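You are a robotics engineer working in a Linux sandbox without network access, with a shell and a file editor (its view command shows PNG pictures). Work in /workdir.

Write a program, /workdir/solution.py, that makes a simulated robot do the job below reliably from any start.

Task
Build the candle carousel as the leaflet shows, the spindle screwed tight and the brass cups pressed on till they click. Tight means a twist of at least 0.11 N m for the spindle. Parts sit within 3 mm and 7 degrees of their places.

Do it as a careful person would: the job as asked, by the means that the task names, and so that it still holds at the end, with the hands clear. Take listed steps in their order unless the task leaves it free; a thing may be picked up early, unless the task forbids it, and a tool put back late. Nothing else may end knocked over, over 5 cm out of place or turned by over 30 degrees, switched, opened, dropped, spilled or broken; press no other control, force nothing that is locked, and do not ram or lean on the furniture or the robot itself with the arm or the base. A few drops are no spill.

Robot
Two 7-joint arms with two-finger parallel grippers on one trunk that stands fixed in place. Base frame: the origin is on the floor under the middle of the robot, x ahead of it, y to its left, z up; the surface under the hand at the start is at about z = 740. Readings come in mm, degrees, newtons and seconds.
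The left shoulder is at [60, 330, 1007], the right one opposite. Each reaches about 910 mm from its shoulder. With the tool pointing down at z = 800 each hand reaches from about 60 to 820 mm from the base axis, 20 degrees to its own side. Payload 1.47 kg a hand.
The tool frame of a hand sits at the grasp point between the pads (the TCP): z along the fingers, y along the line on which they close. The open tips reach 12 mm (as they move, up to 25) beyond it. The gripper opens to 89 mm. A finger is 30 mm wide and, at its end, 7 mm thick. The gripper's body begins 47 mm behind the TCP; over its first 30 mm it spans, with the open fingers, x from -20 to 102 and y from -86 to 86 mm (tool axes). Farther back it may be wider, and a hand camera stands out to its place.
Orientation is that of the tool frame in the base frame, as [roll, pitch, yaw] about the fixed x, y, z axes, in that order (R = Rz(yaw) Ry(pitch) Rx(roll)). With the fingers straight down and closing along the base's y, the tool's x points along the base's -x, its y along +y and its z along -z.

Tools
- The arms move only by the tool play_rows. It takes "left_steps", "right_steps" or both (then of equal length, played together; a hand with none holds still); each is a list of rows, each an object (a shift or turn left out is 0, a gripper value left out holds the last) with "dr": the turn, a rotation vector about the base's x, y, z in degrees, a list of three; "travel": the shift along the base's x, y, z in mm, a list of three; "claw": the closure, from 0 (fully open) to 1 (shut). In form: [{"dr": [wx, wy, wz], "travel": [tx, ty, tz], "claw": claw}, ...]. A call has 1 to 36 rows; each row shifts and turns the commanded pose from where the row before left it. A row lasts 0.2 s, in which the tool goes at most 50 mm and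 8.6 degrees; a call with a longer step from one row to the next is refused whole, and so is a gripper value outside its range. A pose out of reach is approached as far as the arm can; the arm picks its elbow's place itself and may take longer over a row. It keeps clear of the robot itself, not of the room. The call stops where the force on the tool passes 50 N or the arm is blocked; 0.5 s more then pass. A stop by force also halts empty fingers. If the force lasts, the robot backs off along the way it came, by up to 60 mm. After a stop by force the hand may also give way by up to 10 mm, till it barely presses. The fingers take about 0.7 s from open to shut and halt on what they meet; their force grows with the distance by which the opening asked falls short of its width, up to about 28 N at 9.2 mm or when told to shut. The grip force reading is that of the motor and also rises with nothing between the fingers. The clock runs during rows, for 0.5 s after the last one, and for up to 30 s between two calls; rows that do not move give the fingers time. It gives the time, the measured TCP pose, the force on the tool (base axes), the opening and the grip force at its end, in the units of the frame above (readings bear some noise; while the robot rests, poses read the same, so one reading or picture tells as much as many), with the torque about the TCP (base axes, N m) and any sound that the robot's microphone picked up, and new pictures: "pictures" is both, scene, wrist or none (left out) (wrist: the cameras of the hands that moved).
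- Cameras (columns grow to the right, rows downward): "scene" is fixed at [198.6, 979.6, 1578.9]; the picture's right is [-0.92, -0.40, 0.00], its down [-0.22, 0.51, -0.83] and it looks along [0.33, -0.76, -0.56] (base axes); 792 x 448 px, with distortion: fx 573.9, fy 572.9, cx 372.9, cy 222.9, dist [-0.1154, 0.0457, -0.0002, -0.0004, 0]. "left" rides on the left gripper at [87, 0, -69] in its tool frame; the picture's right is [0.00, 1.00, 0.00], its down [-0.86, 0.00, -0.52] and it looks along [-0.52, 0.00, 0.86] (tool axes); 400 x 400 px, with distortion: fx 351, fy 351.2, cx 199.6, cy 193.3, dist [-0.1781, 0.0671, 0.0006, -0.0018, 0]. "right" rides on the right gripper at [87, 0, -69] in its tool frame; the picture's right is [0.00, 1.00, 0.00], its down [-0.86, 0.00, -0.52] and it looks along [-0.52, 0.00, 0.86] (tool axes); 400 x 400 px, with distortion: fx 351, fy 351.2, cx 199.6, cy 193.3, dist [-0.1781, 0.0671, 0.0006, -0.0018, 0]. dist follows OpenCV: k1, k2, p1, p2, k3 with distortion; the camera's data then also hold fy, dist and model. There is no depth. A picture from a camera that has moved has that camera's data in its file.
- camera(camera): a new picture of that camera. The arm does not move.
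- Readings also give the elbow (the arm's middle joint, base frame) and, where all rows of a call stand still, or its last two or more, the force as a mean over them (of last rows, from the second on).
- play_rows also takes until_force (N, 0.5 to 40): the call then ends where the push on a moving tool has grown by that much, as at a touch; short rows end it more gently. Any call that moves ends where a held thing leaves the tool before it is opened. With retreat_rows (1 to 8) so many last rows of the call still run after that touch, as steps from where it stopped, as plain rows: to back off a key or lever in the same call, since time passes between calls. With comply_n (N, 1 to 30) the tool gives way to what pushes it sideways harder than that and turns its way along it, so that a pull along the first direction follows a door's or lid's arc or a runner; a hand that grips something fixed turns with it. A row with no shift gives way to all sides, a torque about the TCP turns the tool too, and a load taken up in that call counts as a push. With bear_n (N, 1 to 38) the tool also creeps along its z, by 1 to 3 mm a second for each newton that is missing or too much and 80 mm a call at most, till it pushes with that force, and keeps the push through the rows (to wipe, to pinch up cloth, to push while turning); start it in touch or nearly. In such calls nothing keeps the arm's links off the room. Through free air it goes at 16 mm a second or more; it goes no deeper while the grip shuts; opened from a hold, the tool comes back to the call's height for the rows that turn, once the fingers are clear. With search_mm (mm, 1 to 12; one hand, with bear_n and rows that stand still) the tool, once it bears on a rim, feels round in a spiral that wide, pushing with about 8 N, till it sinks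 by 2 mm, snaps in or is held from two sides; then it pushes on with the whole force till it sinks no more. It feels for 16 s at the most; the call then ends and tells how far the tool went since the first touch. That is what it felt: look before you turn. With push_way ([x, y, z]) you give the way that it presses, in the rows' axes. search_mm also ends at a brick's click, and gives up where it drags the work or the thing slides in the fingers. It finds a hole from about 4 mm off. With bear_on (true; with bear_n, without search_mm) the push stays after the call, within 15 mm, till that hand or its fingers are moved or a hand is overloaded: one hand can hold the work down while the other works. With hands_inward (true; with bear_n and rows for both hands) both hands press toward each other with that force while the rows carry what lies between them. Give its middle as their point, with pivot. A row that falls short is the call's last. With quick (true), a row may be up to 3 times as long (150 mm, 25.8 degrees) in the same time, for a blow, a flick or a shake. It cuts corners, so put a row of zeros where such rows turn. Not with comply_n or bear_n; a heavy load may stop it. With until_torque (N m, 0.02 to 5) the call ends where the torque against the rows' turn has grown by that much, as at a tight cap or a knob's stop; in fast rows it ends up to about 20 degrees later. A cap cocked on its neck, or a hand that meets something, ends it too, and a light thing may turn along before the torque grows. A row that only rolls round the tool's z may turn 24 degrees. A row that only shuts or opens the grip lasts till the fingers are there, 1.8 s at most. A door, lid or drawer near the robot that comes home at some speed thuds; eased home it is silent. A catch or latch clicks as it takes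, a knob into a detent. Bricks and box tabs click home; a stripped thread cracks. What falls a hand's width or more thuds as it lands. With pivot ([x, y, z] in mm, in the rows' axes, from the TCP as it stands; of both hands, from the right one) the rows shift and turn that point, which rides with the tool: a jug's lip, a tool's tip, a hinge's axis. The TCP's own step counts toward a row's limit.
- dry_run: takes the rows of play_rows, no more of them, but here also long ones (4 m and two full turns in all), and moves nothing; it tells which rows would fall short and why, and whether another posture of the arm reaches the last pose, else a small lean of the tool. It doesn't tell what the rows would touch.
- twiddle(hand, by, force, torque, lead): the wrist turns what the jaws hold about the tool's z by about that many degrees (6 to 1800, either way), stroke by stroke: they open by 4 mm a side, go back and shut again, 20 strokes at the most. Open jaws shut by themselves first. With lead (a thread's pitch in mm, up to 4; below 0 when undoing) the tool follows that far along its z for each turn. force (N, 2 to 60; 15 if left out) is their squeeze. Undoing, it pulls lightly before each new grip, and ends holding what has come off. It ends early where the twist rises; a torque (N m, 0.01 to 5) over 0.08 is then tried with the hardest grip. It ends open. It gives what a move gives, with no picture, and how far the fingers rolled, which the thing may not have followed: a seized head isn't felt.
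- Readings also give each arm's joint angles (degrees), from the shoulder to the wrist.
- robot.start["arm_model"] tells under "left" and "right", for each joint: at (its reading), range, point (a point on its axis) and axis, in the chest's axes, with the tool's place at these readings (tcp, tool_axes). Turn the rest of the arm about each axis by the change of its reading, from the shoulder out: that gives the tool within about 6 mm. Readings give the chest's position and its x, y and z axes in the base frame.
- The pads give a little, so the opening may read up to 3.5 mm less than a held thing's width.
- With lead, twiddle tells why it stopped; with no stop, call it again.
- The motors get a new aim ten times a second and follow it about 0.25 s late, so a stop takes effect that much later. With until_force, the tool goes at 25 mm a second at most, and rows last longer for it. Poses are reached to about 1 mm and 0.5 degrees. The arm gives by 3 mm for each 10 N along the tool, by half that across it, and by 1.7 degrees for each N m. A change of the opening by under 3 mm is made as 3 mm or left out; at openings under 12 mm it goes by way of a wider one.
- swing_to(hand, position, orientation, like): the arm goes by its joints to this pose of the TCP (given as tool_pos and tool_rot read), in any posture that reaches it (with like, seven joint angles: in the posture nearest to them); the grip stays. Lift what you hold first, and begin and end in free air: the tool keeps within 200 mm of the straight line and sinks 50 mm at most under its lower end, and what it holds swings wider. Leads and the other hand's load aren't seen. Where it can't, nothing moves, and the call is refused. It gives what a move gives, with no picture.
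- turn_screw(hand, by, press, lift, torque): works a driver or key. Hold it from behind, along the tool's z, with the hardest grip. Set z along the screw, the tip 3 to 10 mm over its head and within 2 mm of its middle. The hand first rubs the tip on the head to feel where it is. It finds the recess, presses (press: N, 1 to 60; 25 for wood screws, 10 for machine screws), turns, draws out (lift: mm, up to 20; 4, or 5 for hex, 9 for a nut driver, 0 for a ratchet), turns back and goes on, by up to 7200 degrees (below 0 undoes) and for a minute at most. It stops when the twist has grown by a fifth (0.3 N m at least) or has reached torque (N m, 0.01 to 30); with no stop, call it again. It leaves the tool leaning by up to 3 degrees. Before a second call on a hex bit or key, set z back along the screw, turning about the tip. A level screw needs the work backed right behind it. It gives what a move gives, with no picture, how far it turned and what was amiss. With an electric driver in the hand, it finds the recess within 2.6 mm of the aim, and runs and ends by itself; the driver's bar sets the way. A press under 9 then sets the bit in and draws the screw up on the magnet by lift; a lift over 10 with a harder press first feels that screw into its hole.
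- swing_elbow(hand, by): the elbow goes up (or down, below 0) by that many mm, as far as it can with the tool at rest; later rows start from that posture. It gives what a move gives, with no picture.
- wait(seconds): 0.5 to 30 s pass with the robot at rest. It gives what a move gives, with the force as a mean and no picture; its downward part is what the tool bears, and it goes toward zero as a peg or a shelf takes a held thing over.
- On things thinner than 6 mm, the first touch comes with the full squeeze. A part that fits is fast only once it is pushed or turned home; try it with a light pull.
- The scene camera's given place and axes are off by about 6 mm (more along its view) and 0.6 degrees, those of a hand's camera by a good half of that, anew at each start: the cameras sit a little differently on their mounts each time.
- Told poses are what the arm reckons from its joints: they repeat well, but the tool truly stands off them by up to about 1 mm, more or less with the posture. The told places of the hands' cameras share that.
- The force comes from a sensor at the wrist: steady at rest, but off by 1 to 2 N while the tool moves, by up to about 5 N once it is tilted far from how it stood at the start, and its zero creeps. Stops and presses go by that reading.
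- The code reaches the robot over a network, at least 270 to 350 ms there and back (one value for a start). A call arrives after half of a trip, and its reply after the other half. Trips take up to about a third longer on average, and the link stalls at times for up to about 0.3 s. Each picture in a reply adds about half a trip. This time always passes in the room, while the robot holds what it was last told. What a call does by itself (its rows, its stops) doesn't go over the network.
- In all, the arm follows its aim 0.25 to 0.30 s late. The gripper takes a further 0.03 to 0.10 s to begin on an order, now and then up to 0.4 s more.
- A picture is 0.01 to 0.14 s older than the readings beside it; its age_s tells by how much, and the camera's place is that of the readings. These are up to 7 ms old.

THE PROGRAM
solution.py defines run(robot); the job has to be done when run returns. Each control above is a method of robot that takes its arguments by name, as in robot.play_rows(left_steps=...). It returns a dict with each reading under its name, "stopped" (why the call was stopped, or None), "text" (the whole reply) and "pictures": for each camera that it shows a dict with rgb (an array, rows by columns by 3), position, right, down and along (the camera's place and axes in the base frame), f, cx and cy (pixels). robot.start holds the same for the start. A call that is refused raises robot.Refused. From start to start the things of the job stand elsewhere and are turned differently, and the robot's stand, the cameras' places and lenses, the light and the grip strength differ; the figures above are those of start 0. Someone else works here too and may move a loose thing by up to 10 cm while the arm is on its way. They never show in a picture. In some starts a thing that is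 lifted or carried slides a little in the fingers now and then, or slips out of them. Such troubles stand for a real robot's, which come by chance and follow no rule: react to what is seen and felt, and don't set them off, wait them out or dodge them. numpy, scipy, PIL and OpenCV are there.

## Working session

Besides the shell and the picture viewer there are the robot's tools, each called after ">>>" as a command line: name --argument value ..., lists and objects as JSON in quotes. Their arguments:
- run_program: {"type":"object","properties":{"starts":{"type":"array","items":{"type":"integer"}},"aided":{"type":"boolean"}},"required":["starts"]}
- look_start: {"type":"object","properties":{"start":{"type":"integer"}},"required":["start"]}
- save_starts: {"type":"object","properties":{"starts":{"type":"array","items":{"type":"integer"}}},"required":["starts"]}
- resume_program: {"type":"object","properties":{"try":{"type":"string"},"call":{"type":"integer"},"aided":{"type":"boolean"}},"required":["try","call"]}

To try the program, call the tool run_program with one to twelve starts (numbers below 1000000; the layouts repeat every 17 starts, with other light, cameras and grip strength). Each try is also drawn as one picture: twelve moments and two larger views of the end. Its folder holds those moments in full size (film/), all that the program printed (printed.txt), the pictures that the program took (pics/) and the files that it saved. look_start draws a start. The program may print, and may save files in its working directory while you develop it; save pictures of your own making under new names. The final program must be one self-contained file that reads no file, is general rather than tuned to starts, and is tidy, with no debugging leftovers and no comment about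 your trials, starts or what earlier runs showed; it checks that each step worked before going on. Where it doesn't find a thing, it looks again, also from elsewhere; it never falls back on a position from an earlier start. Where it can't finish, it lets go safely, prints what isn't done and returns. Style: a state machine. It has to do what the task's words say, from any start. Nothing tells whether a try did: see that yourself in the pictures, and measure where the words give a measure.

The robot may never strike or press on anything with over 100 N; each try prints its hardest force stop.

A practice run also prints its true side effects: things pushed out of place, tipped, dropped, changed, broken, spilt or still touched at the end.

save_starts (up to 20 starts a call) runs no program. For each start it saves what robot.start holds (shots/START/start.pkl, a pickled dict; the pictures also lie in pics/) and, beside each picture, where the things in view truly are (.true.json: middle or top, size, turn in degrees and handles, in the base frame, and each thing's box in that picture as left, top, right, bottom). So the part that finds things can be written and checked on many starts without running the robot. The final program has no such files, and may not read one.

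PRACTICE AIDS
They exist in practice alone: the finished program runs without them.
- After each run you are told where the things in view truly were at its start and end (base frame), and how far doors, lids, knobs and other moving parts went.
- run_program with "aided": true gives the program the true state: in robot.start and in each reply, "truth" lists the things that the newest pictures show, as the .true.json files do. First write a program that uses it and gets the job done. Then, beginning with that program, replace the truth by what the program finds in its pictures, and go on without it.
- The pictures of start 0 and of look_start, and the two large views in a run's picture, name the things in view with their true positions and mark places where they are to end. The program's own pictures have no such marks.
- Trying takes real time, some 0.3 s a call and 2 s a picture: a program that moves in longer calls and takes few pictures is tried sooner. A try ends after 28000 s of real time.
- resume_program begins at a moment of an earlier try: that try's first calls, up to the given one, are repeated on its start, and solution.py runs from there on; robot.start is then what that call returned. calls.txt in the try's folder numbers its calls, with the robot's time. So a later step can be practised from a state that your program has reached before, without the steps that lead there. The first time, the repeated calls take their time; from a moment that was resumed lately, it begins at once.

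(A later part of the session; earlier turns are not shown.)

```bash
cd /workdir/dev; cat m5b_eyes.py
```

```text
# ---------------------------------------------------------------- finding and measuring things

STEEP, SIDEWAYS, SHALLOW = (50, 62, 38, 74), (36, 26, 48), (22, 32, 12, 44)
IN_GRIP, SEATED, SNUG = (5.0, 0.3, 5.0, 0.4, 6.0, 0.8), (3.0, 3.0, 1.5, 1.5, 1.5, 3.0), (0.7, 0.7, 0.7, 1.0, 1.0, 1.0)
PADS = EZ * 15


def like(kind, T, model):
    """A round part's pose, spun about its axis so that it comes nearest to another pose."""
    return pose(T[:3, 3], align(model[:3, 2], T[:3, 2]) @ model[:3, :3]) if kind.round else T


def between_pads(in_hand, nominal):
    """The nearest pose in the grip that differs from the nominal one only by a slide and a turn along the pads."""
    T = turned(nominal, rot_y(turn_of(in_hand[:3, :3] @ nominal[:3, :3].T)[1]), PADS)
    return shifted(T, (put(in_hand @ inv(T), PADS) - PADS) * [1, 0, 1])


def marks_of(thing):
    return thing.cloud[::len(thing.kind.cloud) // 12]


def away_from(views, degrees=55):
    """Prices lines of sight by how near they are to those of earlier pictures."""
    return lambda sight: sum(0.02 * max(0, degrees - angle(sight, view.pose[:3, 2])) ** 2 for view in views)


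class Eyes:
    """Takes pictures from chosen places and keeps the cell's things up to date."""

    def __init__(self, cell):
        self.cell = cell

    def look_at(self, hand, marks, ranges, elevations, wish=None, ignore=()):
        """A list with a picture of the marks, or an empty one. With no hand named, the handier one looks alone."""
        stances = [viewpoint(self.cell, h, marks, ranges, elevations, wish, ignore, not hand) for h in ([hand] if hand else HANDS)]
        stance = min(filter(None, stances), key=lambda s: s.cost, default=None)
        if not stance:
            return []
        if not hand:
            self.cell.park(OTHER[stance.hand])
        self.cell.go(stance.hand, stance.q, False)
        return [self.cell.look(stance.hand)]

    def look_twice(self, marks, ranges, ignore, elevations=STEEP):
        views = self.look_at(None, marks, ranges, elevations, None, ignore)
        if not views:
            raise Trouble("no camera gets a view of the place")
        return views + self.look_at(views[0].name, marks, ranges, elevations, away_from(views), ignore)

    def find_room(self, views):
        """Find the two racks, by which the rest of the room is known."""
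        solids = Room.RACKS + [Solid(CANDLE.solids[0].corners + hole, GOLD) for hole in Room.HOLES]
        surface, evidence = np.r_[skin(solids[:2], 14), skin(solids[2:], 8) * ([1] * 7 + [3])], [Evidence(v, []) for v in views]
        grid = np.mgrid[400:860:8, -150:520:8, TABLE:TABLE + 1, -6:7:4].reshape(4, -1).T
        k = weigh(evidence, surface, rot_z(grid[:, 3]), grid[:, :3])[0].argmax()
        body = Body(solids, pose(grid[k, :3], rot_z(grid[k, 3])), LEVEL)
        fit([body], views)
        dbg("room", body.pose[:3, 3], heading(body.pose[:, 0]), body.support, body.count)
        if body.good(0.6, 80):
            self.cell.room = Room(body.pose)
        return body.good(0.6, 80)

    def survey(self, shift):
        """Pictures of the whole table from above; 'shift' varies the viewpoints from round to round."""
        cell, views = self.cell, []
        wall, kit = cell.room.pose[1, 3] + Room.RIGHT_WALL, cell.room.pose[1, 3] + 200
        rows = np.linspace(kit - 110, wall + 130, 4)
        for hand, ys in zip(HANDS, (rows[:2], rows[2:])):
            cell.park(OTHER[hand])
            cell.set_opening(hand, 89)
            for x, y in zip((420, 740, 740, 420), ys[[0, 0, 1, 1]]):
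                wanted = rot_z(shift) @ unit([0.4, 0, -0.9])
                views += self.look_at(hand, [x, y, TABLE], (420, 380), (66, 56, 46), lambda sight: 0.3 * angle(sight, wanted))
        for hand in HANDS:
            whites = [view.white for view in views if view.name == hand]
            if whites:
                cell.whites.setdefault(hand, np.median(whites, axis=0))
        return views

    def calibrate(self, base):
        """Find how each camera sits on its hand, from pictures of the base and of the hand's own pads."""
        cell, views, pads = self.cell, [], []
        for hand in HANDS:
            cell.park(OTHER[hand])
            cell.set_opening(hand, 45)
            own = []
            for distance, elevations in ((215, STEEP), (215, STEEP), (300, STEEP), (230, (36, 48)), (215, STEEP)):
                for view in self.look_at(hand, base.spot, (distance, distance + 40), elevations, away_from(own, 65), [base]):
                    own.append(view)
                    pads.append(Body(hand_solids(cell.opening(hand)), cell.tool(hand), FIXED, only=view))
            views += own
        self.track_base(base, views)
        body = Body(BASE.solids, base.pose, LEVEL)
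        for view in views:
            view.doubt = 0.6
        for _ in range(2):
            fit([body] + pads, views, cell.shapes([base]), (14, 10, 6, 3, 2), mounts=cell.mounts)
        dbg("calibrated", body.support, body.count, [p.support for p in pads], [(m[:3, 3], turn_of(m[:3, :3])) for m in cell.mounts.values()])
        if not body.good(0.6, 200):
            cell.mounts = {hand: np.eye(4) for hand in HANDS}
            raise Trouble("the pictures of the base don't agree")
        base.pose, cell.doubt = body.pose, 1.0

    def refit(self, thing, views, evidence, datum=None):
        """Fit a loose thing where it is believed to be."""
        screens = self.cell.shapes([thing])
        body = Body(thing.kind.solids, thing.pose, LEVEL if thing.kind is BASE else LOOSE, feet=thing.kind.hull)
        fit([body], views, screens, datum=datum)
        body = settle(thing.kind, body, views, screens, datum)
        body.rate(thing.kind, evidence)
        return body

    def track_base(self, base, views, datum=None):
        """Follow the base, with all that is on it, to where the pictures show it."""
        cell = self.cell
        carousel = [thing for thing in cell.things if thing.host or thing is base]
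        evidence = [Evidence(view, cell.shapes([base])) for view in views]
        body = self.refit(base, views, evidence, datum)
        if not body.good(0.6, 90) and (not body.good(0.5, 30) or body.match < 0.3):
            screens = cell.shapes(carousel)
            body = search(BASE, [Evidence(view, screens) for view in views], screens, base.spot, 140)
        if not body:
            return False
        base.pose = like(BASE, body.pose, base.pose)
        cell.update_poses()
        return self.spin_base(base, views, 175)

    def spin_base(self, base, views, span):
        brass = [thing for thing in self.cell.things if thing.host and thing.kind.key == GOLD]
        ring = np.array([(0, 0, 3), (1, 0, 3), (-1, 0, 3), (0, 1, 3), (0, -1, 3)])
        marks = [stud + ring for stud in STUDS] + [put(inv(base.pose) @ t.pose, ring * [9, 9, 0] + t.kind.anchor) for t in brass]
        T = spun_to_marks(views, self.cell.shapes(brass + [base]), base.pose, np.concatenate(marks), span, colour_cue(GOLD))
        if T is not None:
            base.pose = T
            self.cell.update_poses()
        return T is not None

    def spin_hub(self, hub, views, span):
        """Read the hub's turn from its blades, and then from its empty slots."""
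        cell = self.cell
        vanes = [thing for thing in cell.things if thing.host is hub]
        if vanes and span > 20:
            marks = np.concatenate([put(vane.offset, [(x, 0, 12.9) for x in (50, 62, 74, 86)]) for vane in vanes])
            T = spun_to_marks(views, cell.shapes(vanes + [hub]), hub.pose, marks, span, colour_cue(RED))
            if T is None:
                return False
            self.reseat(hub, T)
        empty = [slot for slot in SLOTS if all(apart(slot, vane.offset)[1] > 30 for vane in vanes)]
        if not empty:
            return True
        marks = np.concatenate([put(slot, [(x, 0, -1.2) for x in (2, 6, 10, 14, 18)]) for slot in empty])
        screens = cell.shapes([hub]) + [(HUB.solids[1:2], hub.pose)]
        T = spun_to_marks(views, screens, hub.pose, marks, 8 if vanes else 31, slot_cue)
        if T is not None:
            self.reseat(hub, T)
        return T is not None

    def reseat(self, thing, T):
        """Take a measured pose as that of the base or of a part mounted on it."""
        if thing.host:
            thing.offset = inv(thing.host.pose) @ T
        thing.pose = T
        self.cell.update_poses()

    def take_stock(self, views, near, radius):
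        """Check the loose things round a place and look for others there. Returns those that were seen well."""
        cell, seen = self.cell, []
        for base in cell.all_of(BASE):
            if any(view.within(view.pixels(base.spot), 30) for view in views):
                self.track_base(base, views)
                seen.append(base)
        loose = [thing for thing in cell.things if thing.loose and thing.kind is not BASE]
        evidence = [Evidence(view, cell.shapes(loose)) for view in views]
        for thing in loose:
            showing = [e for e in evidence if e.view.within(e.view.pixels(thing.spot), 10)]
            if not showing or norm(thing.spot[:2] - near[:2]) > radius:
                continue
            body = self.refit(thing, [e.view for e in showing], showing)
            dbg("  refit", thing.kind.name, thing.spot, body.support, body.count, body.match, body.in_sight)
            if body.good(0.65) and body.match > 0.45 and (not thing.kind.stands or body.pose[2, 2] > 0.999):
                thing.pose = body.pose
                seen.append(thing)
            elif body.in_sight > 150:
                cell.things.remove(thing)
        for item in evidence:
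            item.explain([(thing.kind.solids, thing.pose) for thing in cell.things if thing.loose])
        for kind in KIT:
            seen += self.discover(kind, evidence, near, radius, seen)
        return seen

    def discover(self, kind, evidence, near, radius, seen):
        """New things of a kind where the pictures show colours that nothing known explains."""
        cell, found, tried = self.cell, [], []
        for _ in range(KIT[kind] + 5):
            spare = [thing for thing in cell.all_of(kind) if thing.loose and thing not in seen + found and kind is not BASE]
            if len(cell.all_of(kind)) - len(spare) >= KIT[kind]:
                break
            spots = np.concatenate([item.seeds(kind.key, TABLE + 15, 4) for item in evidence])
            spots = spots[(norm(spots[:, :2] - near[:2]) < radius) & (cell.room.gap(spots) > 0) & (spots[:, 0] > 190)]
            for core in tried:
                spots = spots[norm(spots - core) > max(25, 0.5 * kind.reach)]
            crowd = cKDTree(spots).query_ball_point(spots, 20, return_length=True) if len(spots) else np.zeros(1)
            if crowd.max() < 8:
                break
            core = spots[crowd.argmax()]
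            showing = [e for e in evidence if e.view.within(e.view.pixels(core), 6)]
            body = search(kind, showing, cell.shapes(), core, 25 + 0.7 * kind.reach)
            if not body or not body.good(0.8):
                wider = search(kind, showing, cell.shapes(), core, 25 + 0.7 * kind.reach, True) if kind is not BASE else None
                body = max(filter(None, (body, wider)), key=lambda b: b.support + b.match, default=None)
            dbg("  search", kind.name, core, crowd.max(), body and (put(body.pose, kind.anchor), body.support, body.count, body.match))
            if not body or body.support + body.match < 1.1:
                tried.append(core)
                continue
            if len(cell.all_of(kind)) >= KIT[kind]:
                cell.things.remove(min(spare, key=lambda thing: norm(thing.spot - core)))
            found.append(Thing(kind, body.pose))
            cell.things.append(found[-1])
            for item in evidence:
                item.explain([(kind.solids, body.pose)])
        return found

    def held_body(self, thing, views, datum):
        """Fit a held part, allowing for a slide or turn between the pads."""
        cell, kind, tool = self.cell, thing.kind, self.cell.tool(thing.hand)
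        screens = cell.shapes([thing])
        evidence = [Evidence(view, screens) for view in views]

        def fitted(T):
            body = Body(kind.solids, T, IN_GRIP, tool[:3, :3], put(inv(T) @ tool, PADS))
            fit([body], views, screens, datum=datum)
            body.rate(kind, evidence)
            return body

        in_hand = between_pads(thing.in_hand, thing.grasp.in_hand)
        body = fitted(tool @ in_hand)
        if not body.good(0.7) or body.match < 0.5:
            slides = np.mgrid[-24:25:3, -24:25:3, -90:91:5].reshape(3, -1).T
            rotations = rot_y(slides[:, 2])
            positions = put(tool, rotations @ (in_hand[:3, 3] - PADS) + PADS + slides[:, :2] @ [EX, EZ])
            rotations = tool[:3, :3] @ rotations @ in_hand[:3, :3]
            score = weigh(evidence, kind.skin, rotations, positions)[0] - norm(slides * [2, 2, 1])
            for _ in range(4):
                k = score.argmax()
                score[norm((slides - slides[k]) * [2, 2, 1]) < 16] = -np.inf
                other = fitted(pose(positions[k], rotations[k]))
                if other.support + other.match > body.support + body.match + 0.12 and other.count > 0.8 * body.count:
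                    body = other
        dbg("  held", kind.name, body.support, body.count, body.match, (inv(tool) @ body.pose)[:3, 3] - thing.in_hand[:3, 3], apart(body.pose, thing.pose))
        if not body.good(0.45) or body.match < 0.3:
            raise Trouble(f"the {kind.name} doesn't show in the {thing.hand} hand")
        return body

    def fit_with_host(self, body, thing, host, views, datum=None):
        """Fit a part and its host in the same pictures, and take over the host's pose. False if it doesn't show."""
        cell, base = self.cell, self.cell.all_of(BASE)[0]
        target = Body(host.kind.solids, host.pose, SEATED if host.kind is HUB else LEVEL)
        fit([body, target], views, cell.shapes([thing, host]), (12, 8, 4, 2), datum)
        dbg("  host", host.kind.name, target.support, target.count, target.pose[:3, 3] - host.pose[:3, 3], apart(target.pose, host.pose), [v.drift for v in views])
        if not target.good(0.4, 20):
            return False
        T = target.pose if host.kind is BASE else like(host.kind, target.pose, host.pose)
        self.reseat(base, shifted(base.pose, T[:3, 3] - host.pose[:3, 3]))
        self.reseat(host, T)
        return True

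    def measure_held(self, thing, views, datum, host=None):
        """Measure a held part in the grip, and in the same pictures the host that it is to go on."""
        cell = self.cell
        body = self.held_body(thing, views, datum)
        if host and host.kind is not HUB:
            self.track_base(cell.all_of(BASE)[0], views, datum)
        if host and not self.fit_with_host(body, thing, host, views, datum):
            return False
        thing.in_hand = inv(cell.tool(thing.hand)) @ like(thing.kind, body.pose, thing.pose)
        cell.update_poses()
        return not host or host.kind is not HUB or self.spin_hub(host, views, 175)

    def seated_body(self, thing, views, spread):
        """Fit a mounted part; returns the body and how far (mm, degrees) it is from its seat."""
        if thing.host.kind is HUB:
            self.spin_hub(thing.host, views, 175)
        body = Body(thing.kind.solids, thing.pose, spread)
        self.fit_with_host(body, thing, thing.host, views)
        body.rate(thing.kind, [Evidence(view, self.cell.shapes([thing])) for view in views])
        T = like(thing.kind, body.pose, thing.pose)
        off, twist = norm(put(T, thing.kind.foot) - put(thing.pose, thing.kind.foot)), apart(T, thing.pose)[1]
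        dbg("  seated", thing.kind.name, body.support, body.count, body.match, body.in_sight, (inv(thing.pose) @ T)[:3, 3], turn_of((inv(thing.pose) @ T)[:3, :3]))
        return body, off, twist

    def sits(self, thing, views):
        body, off, twist = self.seated_body(thing, views, SNUG)
        return body.good(0.5) and body.match > 0.3 and off < 2.5 and twist < 5
```

```bash
cd /workdir/dev; cat m6_job.py
```

```text
# ---------------------------------------------------------------- the job, as a state machine

HOVER, THREAD = 12.0, 6.0
PATIENCE, MOST_STATES = 70, 700


class Job:
    """Each state is a method that does its part, checks it, and returns the next state."""

    def __init__(self, robot):
        self.cell = Cell(robot)
        self.eyes = Eyes(self.cell)
        self.thing = self.seat = None
        self.views, self.spots, self.setbacks, self.doubtful = [], [], [], []
        self.surveys = self.effort = self.to_turn = 0
        self.base_placed = self.tight = self.inspected = False

    def run(self, state):
        for _ in range(MOST_STATES):
            if not state or self.effort > PATIENCE:
                break
            dbg_state(self, state)
            self.effort += 1
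            try:
                state = state()
            except (Trouble, ArithmeticError, LookupError, ValueError) as trouble:
                dbg("TROUBLE", __import__("traceback").format_exc(-2))
                print(f"{state.__name__}: {trouble}")
                state = self.recover
        self.finish()

    @property
    def base(self):
        return self.cell.all_of(BASE)[0]

    def mounted(self, kind):
        return [thing for thing in self.cell.all_of(kind) if thing.host]

    def open_seats(self):
        """The kind of part and the seats (host, offset) of the leaflet's first unfinished step."""
        hubs = self.mounted(HUB)
        steps = [(SPINDLE, [(self.base, pose(EZ * BASE_TOP))]),
                 (CUP, [(self.base, pose(stud)) for stud in STUDS]),
                 (CANDLE, [(cup, pose(EZ * CUP_FLOOR)) for cup in self.mounted(CUP)]),
                 (HUB, [(spindle, pose(EZ * HUB_SEAT)) for spindle in self.mounted(SPINDLE)]),
                 (VANE, [(hub, slot) for hub in hubs for slot in SLOTS[0::2]]),
                 (VANE, [(hub, slot) for hub in hubs for slot in SLOTS[1::2]])]
        for kind, seats in steps:
            seats = [(host, offset) for host, offset in seats
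                     if not any(t.host is host and norm(t.offset[:3, 3] - offset[:3, 3]) < 12 for t in self.mounted(kind))]
            if seats:
                return kind, seats
        return None, []

    def base_spots(self):
        """Places for the base as (cost, pose): in reach of both hands, with room round it, above all to the vanes."""
        base, cell = self.base, self.cell
        grid = np.r_[np.mgrid[370:600:15, -150:240:15, TABLE:TABLE + 1].reshape(3, -1).T, [base.pose[:3, 3]]]
        costs = sum(0.004 * np.maximum(0, norm(grid[:, :2] - shoulder[:2]) - 560) ** 2 for shoulder in SHOULDER.values())
        costs += 6 * (norm(grid - base.pose[:3, 3]) > 1) + 0.002 * np.maximum(0, 400 - grid[:, 0]) ** 2
        for cloud, wanted in [(t.cloud, 230 if t.kind is VANE else 140) for t in cell.things if t is not base] + [(cell.room.cloud, 120)]:
            gap = cKDTree(cloud[:, :2]).query(grid[:, :2])[0]
            costs += 0.002 * np.maximum(0, wanted - gap) ** 2 + 1000 * (gap < 97)
        return [(costs[k], pose(grid[k], base.pose[:3, :3])) for k in np.argsort(costs)[:6]]

    def planner(self):
        if self.thing.kind is BASE:
            return Planner(self.cell, self.thing, self.spots)
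        return Planner(self.cell, self.thing, [(0, host.pose @ offset) for host, offset in self.open_seats()[1]])

    # ---- getting to know the workplace

    def orient(self):
        cell = self.cell
        views = [cell.view_of(name, picture) for name, picture in cell.reading["pictures"].items()]
        elsewhere = [200, 320, 60]
        while not self.eyes.find_room(views):
            if not elsewhere:
                raise Trouble("the racks are not to be seen")
            views += self.eyes.look_at("left", [640, elsewhere.pop(0), TABLE], (430,), (56, 48), lambda sight: abs(heading(sight)))
        return self.survey

    def survey(self):
        cell = self.cell
        self.views = self.eyes.survey((0, 40, -40)[self.surveys % 3])
        self.surveys += 1
        if not cell.things:
            cell.things = [Thing(CANDLE, cell.room.pose @ pose(hole)) for hole in Room.HOLES]
        self.eyes.take_stock(self.views, np.array([600, 0]), 900)
        if not cell.all_of(BASE):
            raise Trouble("the base is not to be seen")
        cell.floor = TABLE + 55
        return self.calibrate if cell.doubt > 1 else self.choose

    def calibrate(self):
        cell = self.cell
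        self.eyes.calibrate(self.base)
        for view in self.views:
            view.place(cell.mounts[view.name])
            view.doubt = 1.5
        racks = Body(Room.RACKS, cell.room.pose, LEVEL)
        fit([racks], self.views, cell.shapes()[:-1])
        dbg("room", racks.pose[:3, 3], heading(racks.pose[:, 0]), racks.support, racks.count)
        if racks.good(0.5, 60):
            cell.room = Room(racks.pose)
        self.eyes.take_stock(self.views, np.array([600, 0]), 900)
        return self.choose

    # ---- fetching a part

    def choose(self):
        cell = self.cell
        if any(thing.hand for thing in cell.things):
            return self.bring
        if not self.base_placed:
            self.spots, self.thing = self.base_spots(), self.base
            dbg("base spots", [(c, T[:2, 3]) for c, T in self.spots[:3]])
            if norm(self.spots[0][1][:3, 3] - self.base.pose[:3, 3]) > 1:
                return self.locate
            self.base_placed = True
        if self.doubtful:
            self.thing = self.doubtful.pop(0)
            return self.check_seat if self.thing.host else self.choose
        if self.mounted(SPINDLE) and not self.tight:
            return self.screw_in if self.to_turn > 0 else self.tighten
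        kind, seats = self.open_seats()
        if not kind:
            return None if self.inspected else self.inspect
        loose = [thing for thing in cell.all_of(kind) if thing.loose]
        if not loose:
            return self.survey
        self.thing = min(loose, key=lambda thing: norm(thing.spot - self.base.spot) + 300 * len(self.failed_on(thing)))
        return self.locate

    def failed_on(self, thing):
        return [grasp for spot, grasp in self.setbacks if norm(spot - thing.spot) < 25]

    def locate(self):
        kind, spot = self.thing.kind, self.thing.spot
        self.views = self.eyes.look_twice(marks_of(self.thing), (230, 280) if kind.reach < 80 else (290, 250), [self.thing])
        seen = [thing for thing in self.eyes.take_stock(self.views, spot, 150) if thing.kind is kind]
        if not seen:
            return self.survey
        self.thing = min(seen, key=lambda thing: norm(thing.spot - spot))
        return self.pick if norm(self.thing.spot - spot) < 40 else self.locate

    def pick(self):
        cell, thing = self.cell, self.thing
        stance = self.planner().pick(self.failed_on(thing))
        self.setbacks.append((thing.spot, stance and stance.grasp))
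        if not stance:
            print(f"no grasp for a {thing.kind.name} as it lies")
            return self.choose
        hand, grasp, self.inspected = stance.hand, stance.grasp, False
        dbg("pick", hand, thing.kind.grasps.index(grasp), stance.cost, stance.q, stance.tool[:3, 2])
        cell.park(OTHER[hand])
        cell.set_opening(hand, grasp.opening)
        cell.go(hand, stance.back)
        view = cell.look(hand)
        evidence = [Evidence(view, cell.shapes([thing]))]
        body = self.eyes.refit(thing, self.views + [view], evidence, view)
        dbg("  before", body.support, body.count, body.match, apart(body.pose, thing.pose))
        if not body.good() or body.match < 0.4 or norm(put(body.pose, thing.kind.anchor) - thing.spot) > 5:
            return self.locate
        part = like(thing.kind, body.pose, stance.part)
        cell.close_on(hand, grasp, part @ grasp.tool)
        thing.rest, thing.hand, thing.grasp = part[:3, :3], hand, grasp
        thing.in_hand = grasp.in_hand if not np.allclose(grasp.in_hand @ grasp.tool, np.eye(4)) else inv(cell.tool(hand)) @ part
        cell.move(hand, shifted(cell.tool(hand), EZ * 25), 5)
        return self.bring

    def hand_over(self):
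        cell, thing, giver = self.cell, self.thing, self.thing.hand
        meeting = self.planner().meeting()
        if not meeting:
            return self.put_down
        taker, grasp = OTHER[giver], meeting.onward.grasp
        dbg("meeting", meeting.cost, meeting.tool[:3, 3], meeting.tool[:3, 2], meeting.onward.tool[:3, 2], meeting.q, meeting.onward.q)
        cell.go(giver, meeting.q)
        cell.set_opening(taker, grasp.opening)
        planned = meeting.onward.tool @ grasp.in_hand
        wish = lambda sight: 0.01 * (angle(sight, meeting.onward.tool[:3, 2]) - 70) ** 2
        views = [cell.look(giver)] + self.eyes.look_at(taker, marks_of(thing), (240, 290), STEEP + (20, 5), wish, [thing])
        self.eyes.measure_held(thing, views, views[0])
        tool = like(thing.kind, thing.pose, planned) @ grasp.tool
        back = follow(taker, meeting.onward.back, drawn_back(tool))
        if back is None or not self.hands_fit(giver, grasp, tool):
            return self.hand_over
        cell.go(taker, back, False)
        views.append(cell.look(taker))
        body = self.eyes.held_body(thing, views, views[-1])
        part = like(thing.kind, body.pose, planned)
        if not self.hands_fit(giver, grasp, part @ grasp.tool):
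            return self.hand_over
        cell.close_on(taker, grasp, part @ grasp.tool)
        thing.hand, thing.grasp, thing.in_hand = taker, grasp, inv(cell.tool(taker)) @ part
        cell.disengage(giver)
        return self.bring

    def hands_fit(self, giver, grasp, tool):
        return box_gap(grasp.boxes, put(inv(tool) @ self.cell.tool(giver), box_points(self.thing.grasp.boxes))) > 4

    def put_down(self):
        """Lay the held part on a free spot: upright if it can stand, or else as it lay before."""
        cell, thing, hand = self.cell, self.thing, self.thing.hand
        planner = self.planner()
        attitudes = [UPRIGHT] * thing.kind.stands + [thing.rest] + list(thing.kind.rests[::25])
        stance = next(filter(None, (planner.resting(hand, thing.grasp, thing.in_hand, a) for a in attitudes)), None)
        if not stance:
            raise Trouble(f"no place to lay the {thing.kind.name} down")
        self.set_down(stance)
        return self.locate

    def set_down(self, stance):
        cell, hand = self.cell, self.thing.hand
        above = follow(hand, stance.q, shifted(stance.tool, EZ * HOVER))
        cell.go(hand, stance.q if above is None else above)
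        cell.glide(hand, shifted(stance.tool, EZ * -3), 2, until_force=4)
        dbg("  lowered", cell.tool(hand)[2, 3] - stance.tool[2, 3], cell.force(hand))
        self.thing.hand = None
        cell.disengage(hand)

    # ---- mounting it

    def bring(self):
        cell, thing, hand = self.cell, self.thing, self.thing.hand
        planner = self.planner()
        stance = thing.grasp.fitting and planner.placing(hand, thing.grasp, thing.in_hand, planner.goals, cell.joints(hand))
        if not stance:
            return self.hand_over
        dbg("bring", stance.cost, stance.q, stance.tool[:3, 2])
        if thing.kind is BASE:
            self.set_down(stance)
            self.base_placed = True
            return self.inspect
        above = follow(hand, stance.q, shifted(stance.tool, EZ * (thing.kind.depth + HOVER + 22 * (thing.kind is VANE))))
        if above is None:
            return self.hand_over
        cell.go(hand, above)
        self.seat = min(self.open_seats()[1], key=lambda seat: norm((seat[0].pose @ seat[1] - stance.part)[:3, 3]))
        return self.aim

    def goal_tool(self):
        host, offset = self.seat
        return like(self.thing.kind, host.pose @ offset, self.thing.pose) @ inv(self.thing.in_hand)

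    def aim(self):
        """Bring the part's foot square over its seat, by the hand's own camera and the other's from the side."""
        cell, thing, hand, host = self.cell, self.thing, self.thing.hand, self.seat[0]
        foot = put(host.pose @ self.seat[1], thing.kind.foot) + EZ * thing.kind.depth
        marks = foot + np.outer((26, 18, 8, 0, -4), EZ)
        own = cell.tool(hand)[:3, :3] @ LENS[:3, 2]
        wish = lambda sight: 25 * (unit(sight[:2]) @ unit(own[:2])) ** 2
        side = self.eyes.look_at(OTHER[hand], marks, (230, 280), SHALLOW, wish, [thing, host])
        for _ in range(5):
            views = [cell.look(hand)] + (side or [cell.look(OTHER[hand])])
            side = []
            if not self.eyes.measure_held(thing, views, views[0], host):
                raise Trouble(f"the {host.kind.name} doesn't show below the {thing.kind.name}")
            hover = shifted(self.goal_tool(), EZ * (thing.kind.depth + 5))
            miss, twist = put(hover @ thing.in_hand, thing.kind.foot) - put(thing.pose, thing.kind.foot), apart(hover, cell.tool(hand))[1]
            dbg("  aim", miss, twist)
            if norm(miss[:2]) > 15 or twist > 12:
                return self.bring
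            cell.move(hand, hover, 4, 0.3)
            dbg("  moved", (cell.tool(hand) - hover)[:3, 3])
            if norm(miss) < 1.5 and twist < max(1.5, 80 / thing.kind.reach):
                return self.mount
        raise Trouble(f"the {thing.kind.name} doesn't come to rest over its seat")

    def height(self):
        """How far the held part is above its seat."""
        return (self.cell.tool(self.thing.hand) - self.goal_tool())[2, 3]

    def mount(self):
        cell, thing, hand, kind = self.cell, self.thing, self.thing.hand, self.thing.kind
        zero, cell.sounds = cell.force(hand), []
        stop = cell.glide(hand, shifted(self.goal_tool(), EZ * -6), 2, until_force=4)
        dbg("  touch", bool(stop), self.height(), cell.force(hand), zero)
        clearance = {SPINDLE: THREAD + 2.5, CUP: 3.6}.get(kind, 2.5)
        if self.height() > max(clearance, kind.depth - 6):
            cell.play(hand, [{}] * 2, bear_n=6, search_mm=4, push_way=[0, 0, -1])
            dbg("  search", self.height(), cell.force(hand), cell.reading["text"][:400])
        if kind is SPINDLE:
            home = self.height() < clearance and self.catch_thread()
        elif kind is CUP:
            home = self.push(zero, (10, 16, 22, 28, 34, 39, 43, 46, 48, 48) if self.height() < clearance else ())
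        else:
            self.push(zero, (5, 8) if self.height() > 0.5 else ())
            home = self.height() < max(clearance, kind.depth - 6)
        if not home:
            cell.move(hand, shifted(self.goal_tool(), EZ * (kind.depth + HOVER)), 4)
            raise Trouble(f"the {kind.name} doesn't go home")
        thing.hand, (thing.host, thing.offset) = None, self.seat
        self.effort, cell.unrest, self.setbacks, self.doubtful = 0, 0, [], [thing]
        cell.disengage(hand)
        views = [cell.look(h) for h in HANDS]
        dbg("  truth", [(t["name"], t["centre"], t["tilt"]) for t in cell.reading.get("truth", []) if norm(np.array(t["centre"])[:2] - self.base.spot[:2]) < 130])
        if kind is not VANE:
            self.eyes.track_base(self.base, views)
        if kind is CUP or self.eyes.sits(thing, views):
            self.doubtful = []
        return self.choose

    def push(self, zero, forces):
        """Press the part down harder and harder till it clicks, and ease off again. Tells whether it clicked."""
        cell, hand = self.cell, self.thing.hand
        clicked = False
        for force in forces:
            cell.press(hand, force, zero)
            dbg("  press", force, self.height(), cell.force(hand) - zero, np.array(cell.reading[hand + "_ft_torque"]))
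            clicked = any("snap" in sound or "click" in sound for sound in cell.sounds)
            if clicked:
                break
        for _ in range(4):
            if cell.press(hand, 0, zero) < 4:
                break
        return clicked

    def catch_thread(self):
        """Turn the spindle back as far as the wrist goes, then forward, pressing lightly."""
        cell, hand = self.cell, self.thing.hand
        pivot = (self.thing.pose - cell.tool(hand))[:3, 3].tolist()
        back = round((cell.joints(hand)[6] * MIRROR[hand][6] + 120) / 8)
        for rows in ([{"dr": [0, 0, 8]}] * back, [{"dr": [0, 0, -8]}] * 31):
            stop = cell.play(hand, rows, bear_n=4, pivot=pivot)
            dbg("  thread", stop, self.height(), cell.force(hand), cell.joints(hand))
        self.to_turn = 360 * THREAD
        return True

    # ---- screwing the spindle down

    def grip_collar(self):
        """Take the spindle's collar from above with the handier hand; returns the hand and its pose."""
        cell, spindle = self.cell, self.mounted(SPINDLE)[0]
        grasp, lift = next(g for g in SPINDLE.grasps if g.fitting), EZ * (BASE_TOP + 2)
        middle, before = np.array([0, 0, 0, 120, 0, 70, 0]), self.base.pose[:3, 3]
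        planner = Planner(cell, spindle, [(0, shifted(self.base.pose, lift))])
        stance = min(filter(None, (planner.placing(h, grasp, grasp.in_hand, planner.goals, middle) for h in HANDS)), key=lambda s: s.cost)
        hand = stance.hand
        cell.park(OTHER[hand])
        cell.set_opening(hand, grasp.opening)
        cell.go(hand, stance.back)
        view = cell.look(hand)
        if not self.eyes.track_base(self.base, [view], view) or norm(self.base.pose[:3, 3] - before) > 20:
            raise Trouble("the base is not where it was")
        tool = shifted(stance.tool, self.base.pose[:3, 3] - before)
        dbg("  collar", hand, stance.q, tool[:3, 3] - stance.tool[:3, 3])
        cell.close_on(hand, grasp, tool)
        return hand, tool

    def screw_in(self):
        cell = self.cell
        hand, tool = self.grip_collar()
        while self.to_turn > 30:
            reply = cell.call("twiddle", hand=hand, by=min(self.to_turn, 720), force=15, lead=1.0)
            self.to_turn -= max(90, reply["fingers rolled"])
            dbg("  twiddle", self.to_turn, reply["stopped"], cell.tool(hand)[:3, 3] - tool[:3, 3])
            axes = cell.tool(hand)[:3, :3]
            cell.move(hand, pose(tool[:3, 3], align(axes[:, 2], -EZ) @ axes), 5, 0.5)
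        self.to_turn = 0
        cell.disengage(hand)
        return self.tighten

    def tighten(self):
        """Turn on in small steps, bearing down so that the base holds, till the wrist reads enough twist."""
        cell = self.cell
        hand, _ = self.grip_collar()
        zero, twists = cell.reading[hand + "_ft_torque"][2], []
        while not self.tight and len(twists) < 24:
            cell.play(hand, [{"dr": [0, 0, -1.2]}] * 4, bear_n=13 + min(len(twists) // 2, 6))
            twists.append(cell.reading[hand + "_ft_torque"][2] - zero)
            self.tight = len(twists) > 1 and min(twists[-2:]) > 0.165
        dbg("  twists", zero, twists)
        self.to_turn = 0 if self.tight else 500
        cell.disengage(hand)
        return self.inspect

    # ---- checking the work, and getting out of trouble

    def inspect(self):
        """Look the carousel over; parts that don't clearly sit in their places get a closer look."""
        parts = [thing for thing in self.cell.things if thing.host]
        marks = np.concatenate([marks_of(thing)[::3] for thing in parts] + [marks_of(self.base)])
        tall = self.mounted(HUB)
        views = self.eyes.look_twice(marks, (380, 430) if tall else (290, 340), parts + [self.base], SIDEWAYS if tall else STEEP)
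        if not self.eyes.track_base(self.base, views):
            return self.survey
        fast = [CUP] + [SPINDLE] * self.tight
        self.doubtful = [thing for thing in parts if not self.eyes.sits(thing, views) and thing.kind not in fast]
        self.inspected = True
        return self.choose

    def check_seat(self):
        thing = self.thing
        self.views = self.eyes.look_twice(marks_of(thing), (230, 280), [thing], SIDEWAYS)
        if self.eyes.sits(thing, self.views):
            return self.choose
        body, off, twist = self.eyes.seated_body(thing, self.views, LOOSE)
        if body.good(0.7, 30) and body.match > 0.5 and (off > 3.5 or twist > 7) and thing.kind is not SPINDLE:
            if not any(other.host is thing for other in self.cell.things):
                print(f"a {thing.kind.name} sits {off:.0f} mm and {twist:.0f} degrees off: it is set anew")
                thing.host, thing.pose = None, body.pose
                return self.pick
        elif body.match < 0.1 and body.in_sight > 100:
            print(f"a {thing.kind.name} is missing from its place")
            for other in [other for other in self.cell.things if other.host is thing] + [thing]:
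                other.lose()
            return self.locate
        return self.choose

    def recover(self):
        cell = self.cell
        cell.unrest += 1
        for hand in HANDS:
            if cell.load(hand):
                cell.set_opening(hand, 0)
            else:
                cell.disengage(hand)
        if not cell.room:
            return self.orient
        return self.inspect if cell.all_of(BASE) and cell.doubt <= 1 else self.survey

    def finish(self):
        """Empty and clear the hands, and say what isn't done."""
        cell = self.cell
        for hand in HANDS:
            with contextlib.suppress(Trouble):
                if cell.load(hand):
                    self.put_down()
            with contextlib.suppress(Trouble):
                cell.disengage(hand)
        for hand in HANDS:
            with contextlib.suppress(Trouble):
                cell.park(hand)
        undone = [f"{count - len(self.mounted(kind))} {kind.name}(s) not mounted" for kind, count in KIT.items()
                  if kind is not BASE and len(self.mounted(kind)) < count] + ["spindle not tight"] * (not self.tight)
        print("Not done: " + ", ".join(undone) if undone else "The carousel is built.")


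def run(robot):
    job = Job(robot)
    job.run(job.orient)
```

```bash
cd /workdir/dev; cat x_dev.py off.py ed.py; ls ../runs ../shots
```

```text
# ---- dev hooks
import pickle as _pk, time as _tm, os as _os, io as _io, sys as _sys
_LOG = []; _N = [0]; _T0 = _tm.time(); _OUT = []; OFFLINE = False
def _fmt(x):
    if isinstance(x, np.ndarray): return '[' + ' '.join(_fmt(v) for v in x) + ']'
    if isinstance(x, (float, np.floating)): return '%.2f' % x if abs(x) < 10 else '%.1f' % x
    if isinstance(x, (list, tuple)): return '(' + ' '.join(_fmt(v) for v in x) + ')'
    return str(x)
def dbg(*a):
    line = ' '.join(_fmt(x) for x in a)
    if OFFLINE: _sys.stdout.write(line + '\n')
    else:
        with open('dbg.txt', 'a') as f: f.write(line + '\n')
_KINDS = {k.name: k for k in KIT}
_GR = {id(g): (k.name, i) for k in KIT for i, g in enumerate(k.grasps)}
_LS = {id(s): (h, i) for h in HANDS for i, s in enumerate(LINK_SOLIDS[h])}
_CL = {c.__name__: c for c in (Job, Cell, Eyes, Thing, Room, View, Stance, Solid, Grasp)}
class _P(_pk.Pickler):
    def persistent_id(s, o):
        if isinstance(o, Kind): return ('k', o.name)
        if id(o) in _GR: return ('g',) + _GR[id(o)]
        if id(o) in _LS: return ('l',) + _LS[id(o)]
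        if o is s.robot: return ('r',)
        if isinstance(o, type) and o.__name__ in _CL: return ('c', o.__name__)
class _U(_pk.Unpickler):
    def persistent_load(s, p):
        if p[0] == 'k': return _KINDS[p[1]]
        if p[0] == 'g': return _KINDS[p[1]].grasps[p[2]]
        if p[0] == 'l': return LINK_SOLIDS[p[1]][p[2]]
        if p[0] == 'c': return _CL[p[1]]
        return s.robot
def _solid_state(s): return (s.corners, s.material, s.crisp)
Solid.__getstate__ = _solid_state
Solid.__setstate__ = lambda s, st: Solid.__init__(s, *st)
def _view_state(v):
    d = dict(v.__dict__); d.pop('maps'); d['image'] = cv2.imencode('.png', (d['image'] * 64).round().clip(0, 255).astype(np.uint8))[1]; return d
def _view_set(v, d):
    v.__dict__.update(d); v.image = v.image.astype(np.float32) if v.image.ndim == 3 else cv2.imdecode(v.image, 1).astype(np.float32) / 64; v.maps = v.materials()
View.__getstate__ = _view_state; View.__setstate__ = _view_set
def dbg_state(job, state):
    dbg('== %s call %d t %.0f real %.0f cpu %.0f' % (state.__name__, _N[0], job.cell.reading['t'], _tm.time() - _T0, _tm.process_time()), job.thing and job.thing.kind.name)
    if OFFLINE or state.__name__ in ('choose', 'recover'): return
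    with open('state_%04d_%s.pkl' % (_N[0], state.__name__), 'wb') as f:
        p = _P(f); p.robot = job.cell.robot; p.dump(job)
def load_state(path, robot):
    u = _U(open(path, 'rb')); u.robot = robot; job = u.load()
    fresh = Job(type('R', (), {'start': {}})())
    for a, b in ((job, fresh), (job.cell, fresh.cell)):
        for k, v in b.__dict__.items(): a.__dict__.setdefault(k, v)
    for t in job.cell.things:
        if t.hand: job.cell.engaged.setdefault(t.hand, t.grasp.opening)
    n, name = _os.path.basename(path)[6:-4].split('_', 1); _N[0] = int(n)
    return job, getattr(job, name)
_call = Cell.call
def _logged(self, control, **a):
    try: reply = _call(self, control, **a)
    except Trouble as e:
        dbg('   refused', str(e)[:300], a.get('like') and np.array(a['like']), a.get('hand') and self.joints(a['hand']), a.get('position')); raise
    _N[0] += 1
    if not OFFLINE:
        with open('log%d.pkl' % (_N[0] // 200), 'ab') as f: _pk.dump((_N[0], control, a, reply), f)
    extra = [l for l in reply['text'].split('\n') if 'sound' in l.lower() or 'heard' in l.lower()]
    if reply.get('stopped') or extra: dbg('   call', _N[0], control, reply.get('stopped'), extra)
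    if control == 'swing_to':
        dq = abs(self.joints(a['hand']) - a['like']).max()
        if dq > 6: dbg('   swing dq', dq, self.joints(a['hand']), np.array(a['like']))
    return reply
Cell.call = _logged
_go = Cell.go
def _logged_go(self, hand, q, make_way=True):
    _go(self, hand, q, make_way)
    dq = abs(self.joints(hand) - q).max(); gap = self.surroundings(hand).gaps(self.joints(hand), NO_END)[0]
    if dq > 10 or gap < 12: dbg('   go dq', dq, 'gap', gap, self.joints(hand), q)
Cell.go = _logged_go
RESUME = None
def run(robot):
    if RESUME: job, state = load_state(RESUME, robot); job.cell.reading.update(robot.start)
    else: job = Job(robot); state = job.orient
    job.run(state)
    dbg('end real %.0f' % (_tm.time() - _T0))
    for t in job.cell.things: dbg(t.kind.name, t.spot, t.pose[:3, 2], 'mounted' if t.host else t.hand or '')
from lib import *
import lib, pickle, glob, types, time
def rundir(r): return glob.glob('/workdir/runs/%03d_*'%r)[0] if isinstance(r,int) else r
def log(r):
    out={}
    for p in glob.glob(rundir(r)+'/log*.pkl'):
        f=open(p,'rb')
        while True:
            try: n,c,a,rep=pickle.load(f)
            except EOFError: break
            out[n]=(c,a,rep)
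    return dict(sorted(out.items()))
class Diverged(BaseException): pass
class Replay:
    class Refused(Exception): pass
    def __init__(s,L,n,strict=True): s.L,s.n,s.strict=L,n,strict
    def __getattr__(s,name):
        def f(**a):
            s.n+=1
            if s.n not in s.L or s.L[s.n][0]!=name: raise Diverged((s.n,name,s.L.get(s.n,[None])[0]))
            return s.L[s.n][2]
        return f
def state(r,n,L=None,name='*'):
    p=sorted(glob.glob(rundir(r)+'/state_%04d_%s.pkl'%(n,name)),key=lambda p:__import__('os').path.getmtime(p))[0]
    return load_state(p,Replay(L or {},n))
def view(job,L,n):
    c,a,rep=L[n]; cell=job.cell; keep=dict(cell.reading)
    for k in sorted(L):
        if k<=n: cell.reading.update(L[k][2])
    v=cell.view_of(a['camera'],rep['pictures'][a['camera']]); v.truth=rep.get('truth'); v.rgb=rep['pictures'][a['camera']]['rgb']; cell.reading=keep
    return v
PAL=np.array([(110,110,110),(120,200,230),(20,60,120),(0,0,255),(0,255,255),(255,0,0)],float)
def mats(v,scale=1):
    m=v.maps.copy(); m[...,GREY]*=1-m[...,BLACK]
    return cv2.resize(np.clip(m@PAL,0,255).astype(np.uint8),None,fx=scale,fy=scale,interpolation=cv2.INTER_NEAREST)[::-1,::-1]
def draw(v,items=(),scale=1,screens=None):
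    im=np.clip(v.image[...,::-1]*130,0,255).astype(np.uint8); im=cv2.resize(im,None,fx=scale,fy=scale,interpolation=cv2.INTER_CUBIC)
    items=[(s,shifted(T,v.drift)) for s,T in items]
    for k,(solids,T) in enumerate(items):
        o=v.outline(solids,T,(v.screens if screens is None else screens)+items[:k]+items[k+1:],3)
        if not len(o): continue
        e=v.edges(o,T,3)
        for u,k in zip(v.pixels(put(T,o[:,:3])),e):
            cv2.circle(im,tuple(np.round((u+0.5)*scale-0.5).astype(int)),0 if scale<2 else 1,(0,255,0) if abs(k)<1.3 else (255,0,0) if np.isfinite(k) else (255,0,255),-1)
    return np.ascontiguousarray(im[::-1,::-1])
def crop(im,v,spot,half,scale=1):
    u=(v.size-1-v.pixels(np.array(spot,float)))*scale; h=half*scale
    return cv2.getRectSubPix(np.ascontiguousarray(im),(2*h,2*h),tuple(u.astype(float)))
def grid(ims,name='a.png',cols=3):
    ims=list(ims)
    while len(ims)%cols: ims.append(np.zeros_like(ims[0]))
    cv2.imwrite('/workdir/view/'+name,np.vstack([np.hstack(ims[i:i+cols]) for i in range(0,len(ims),cols)]))
def cams(L): return [(n,a['camera']) for n,(c,a,r) in L.items() if c=='camera']
def sub(f,*pairs):
    s=open(f).read()
    for a,b in zip(pairs[::2],pairs[1::2]):
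        assert s.count(a)==1,(f,a,s.count(a))
        s=s.replace(a,b)
    open(f,'w').write(s)
def between(f,a,b,new):
    s=open(f).read(); i=s.index(a); j=s.index(b,i) if b else len(s)
    open(f,'w').write(s[:i]+new+s[j:])
../runs:
003_start0
004_start0
005_start0
006_start0
007_start0
008_start0
009_start0
010_start0
011_start0
012_start0
013_start0
014_start0

../shots:
0
1
10
11
12
13
14
15
16
2
3
4
5
6
7
8
9
```

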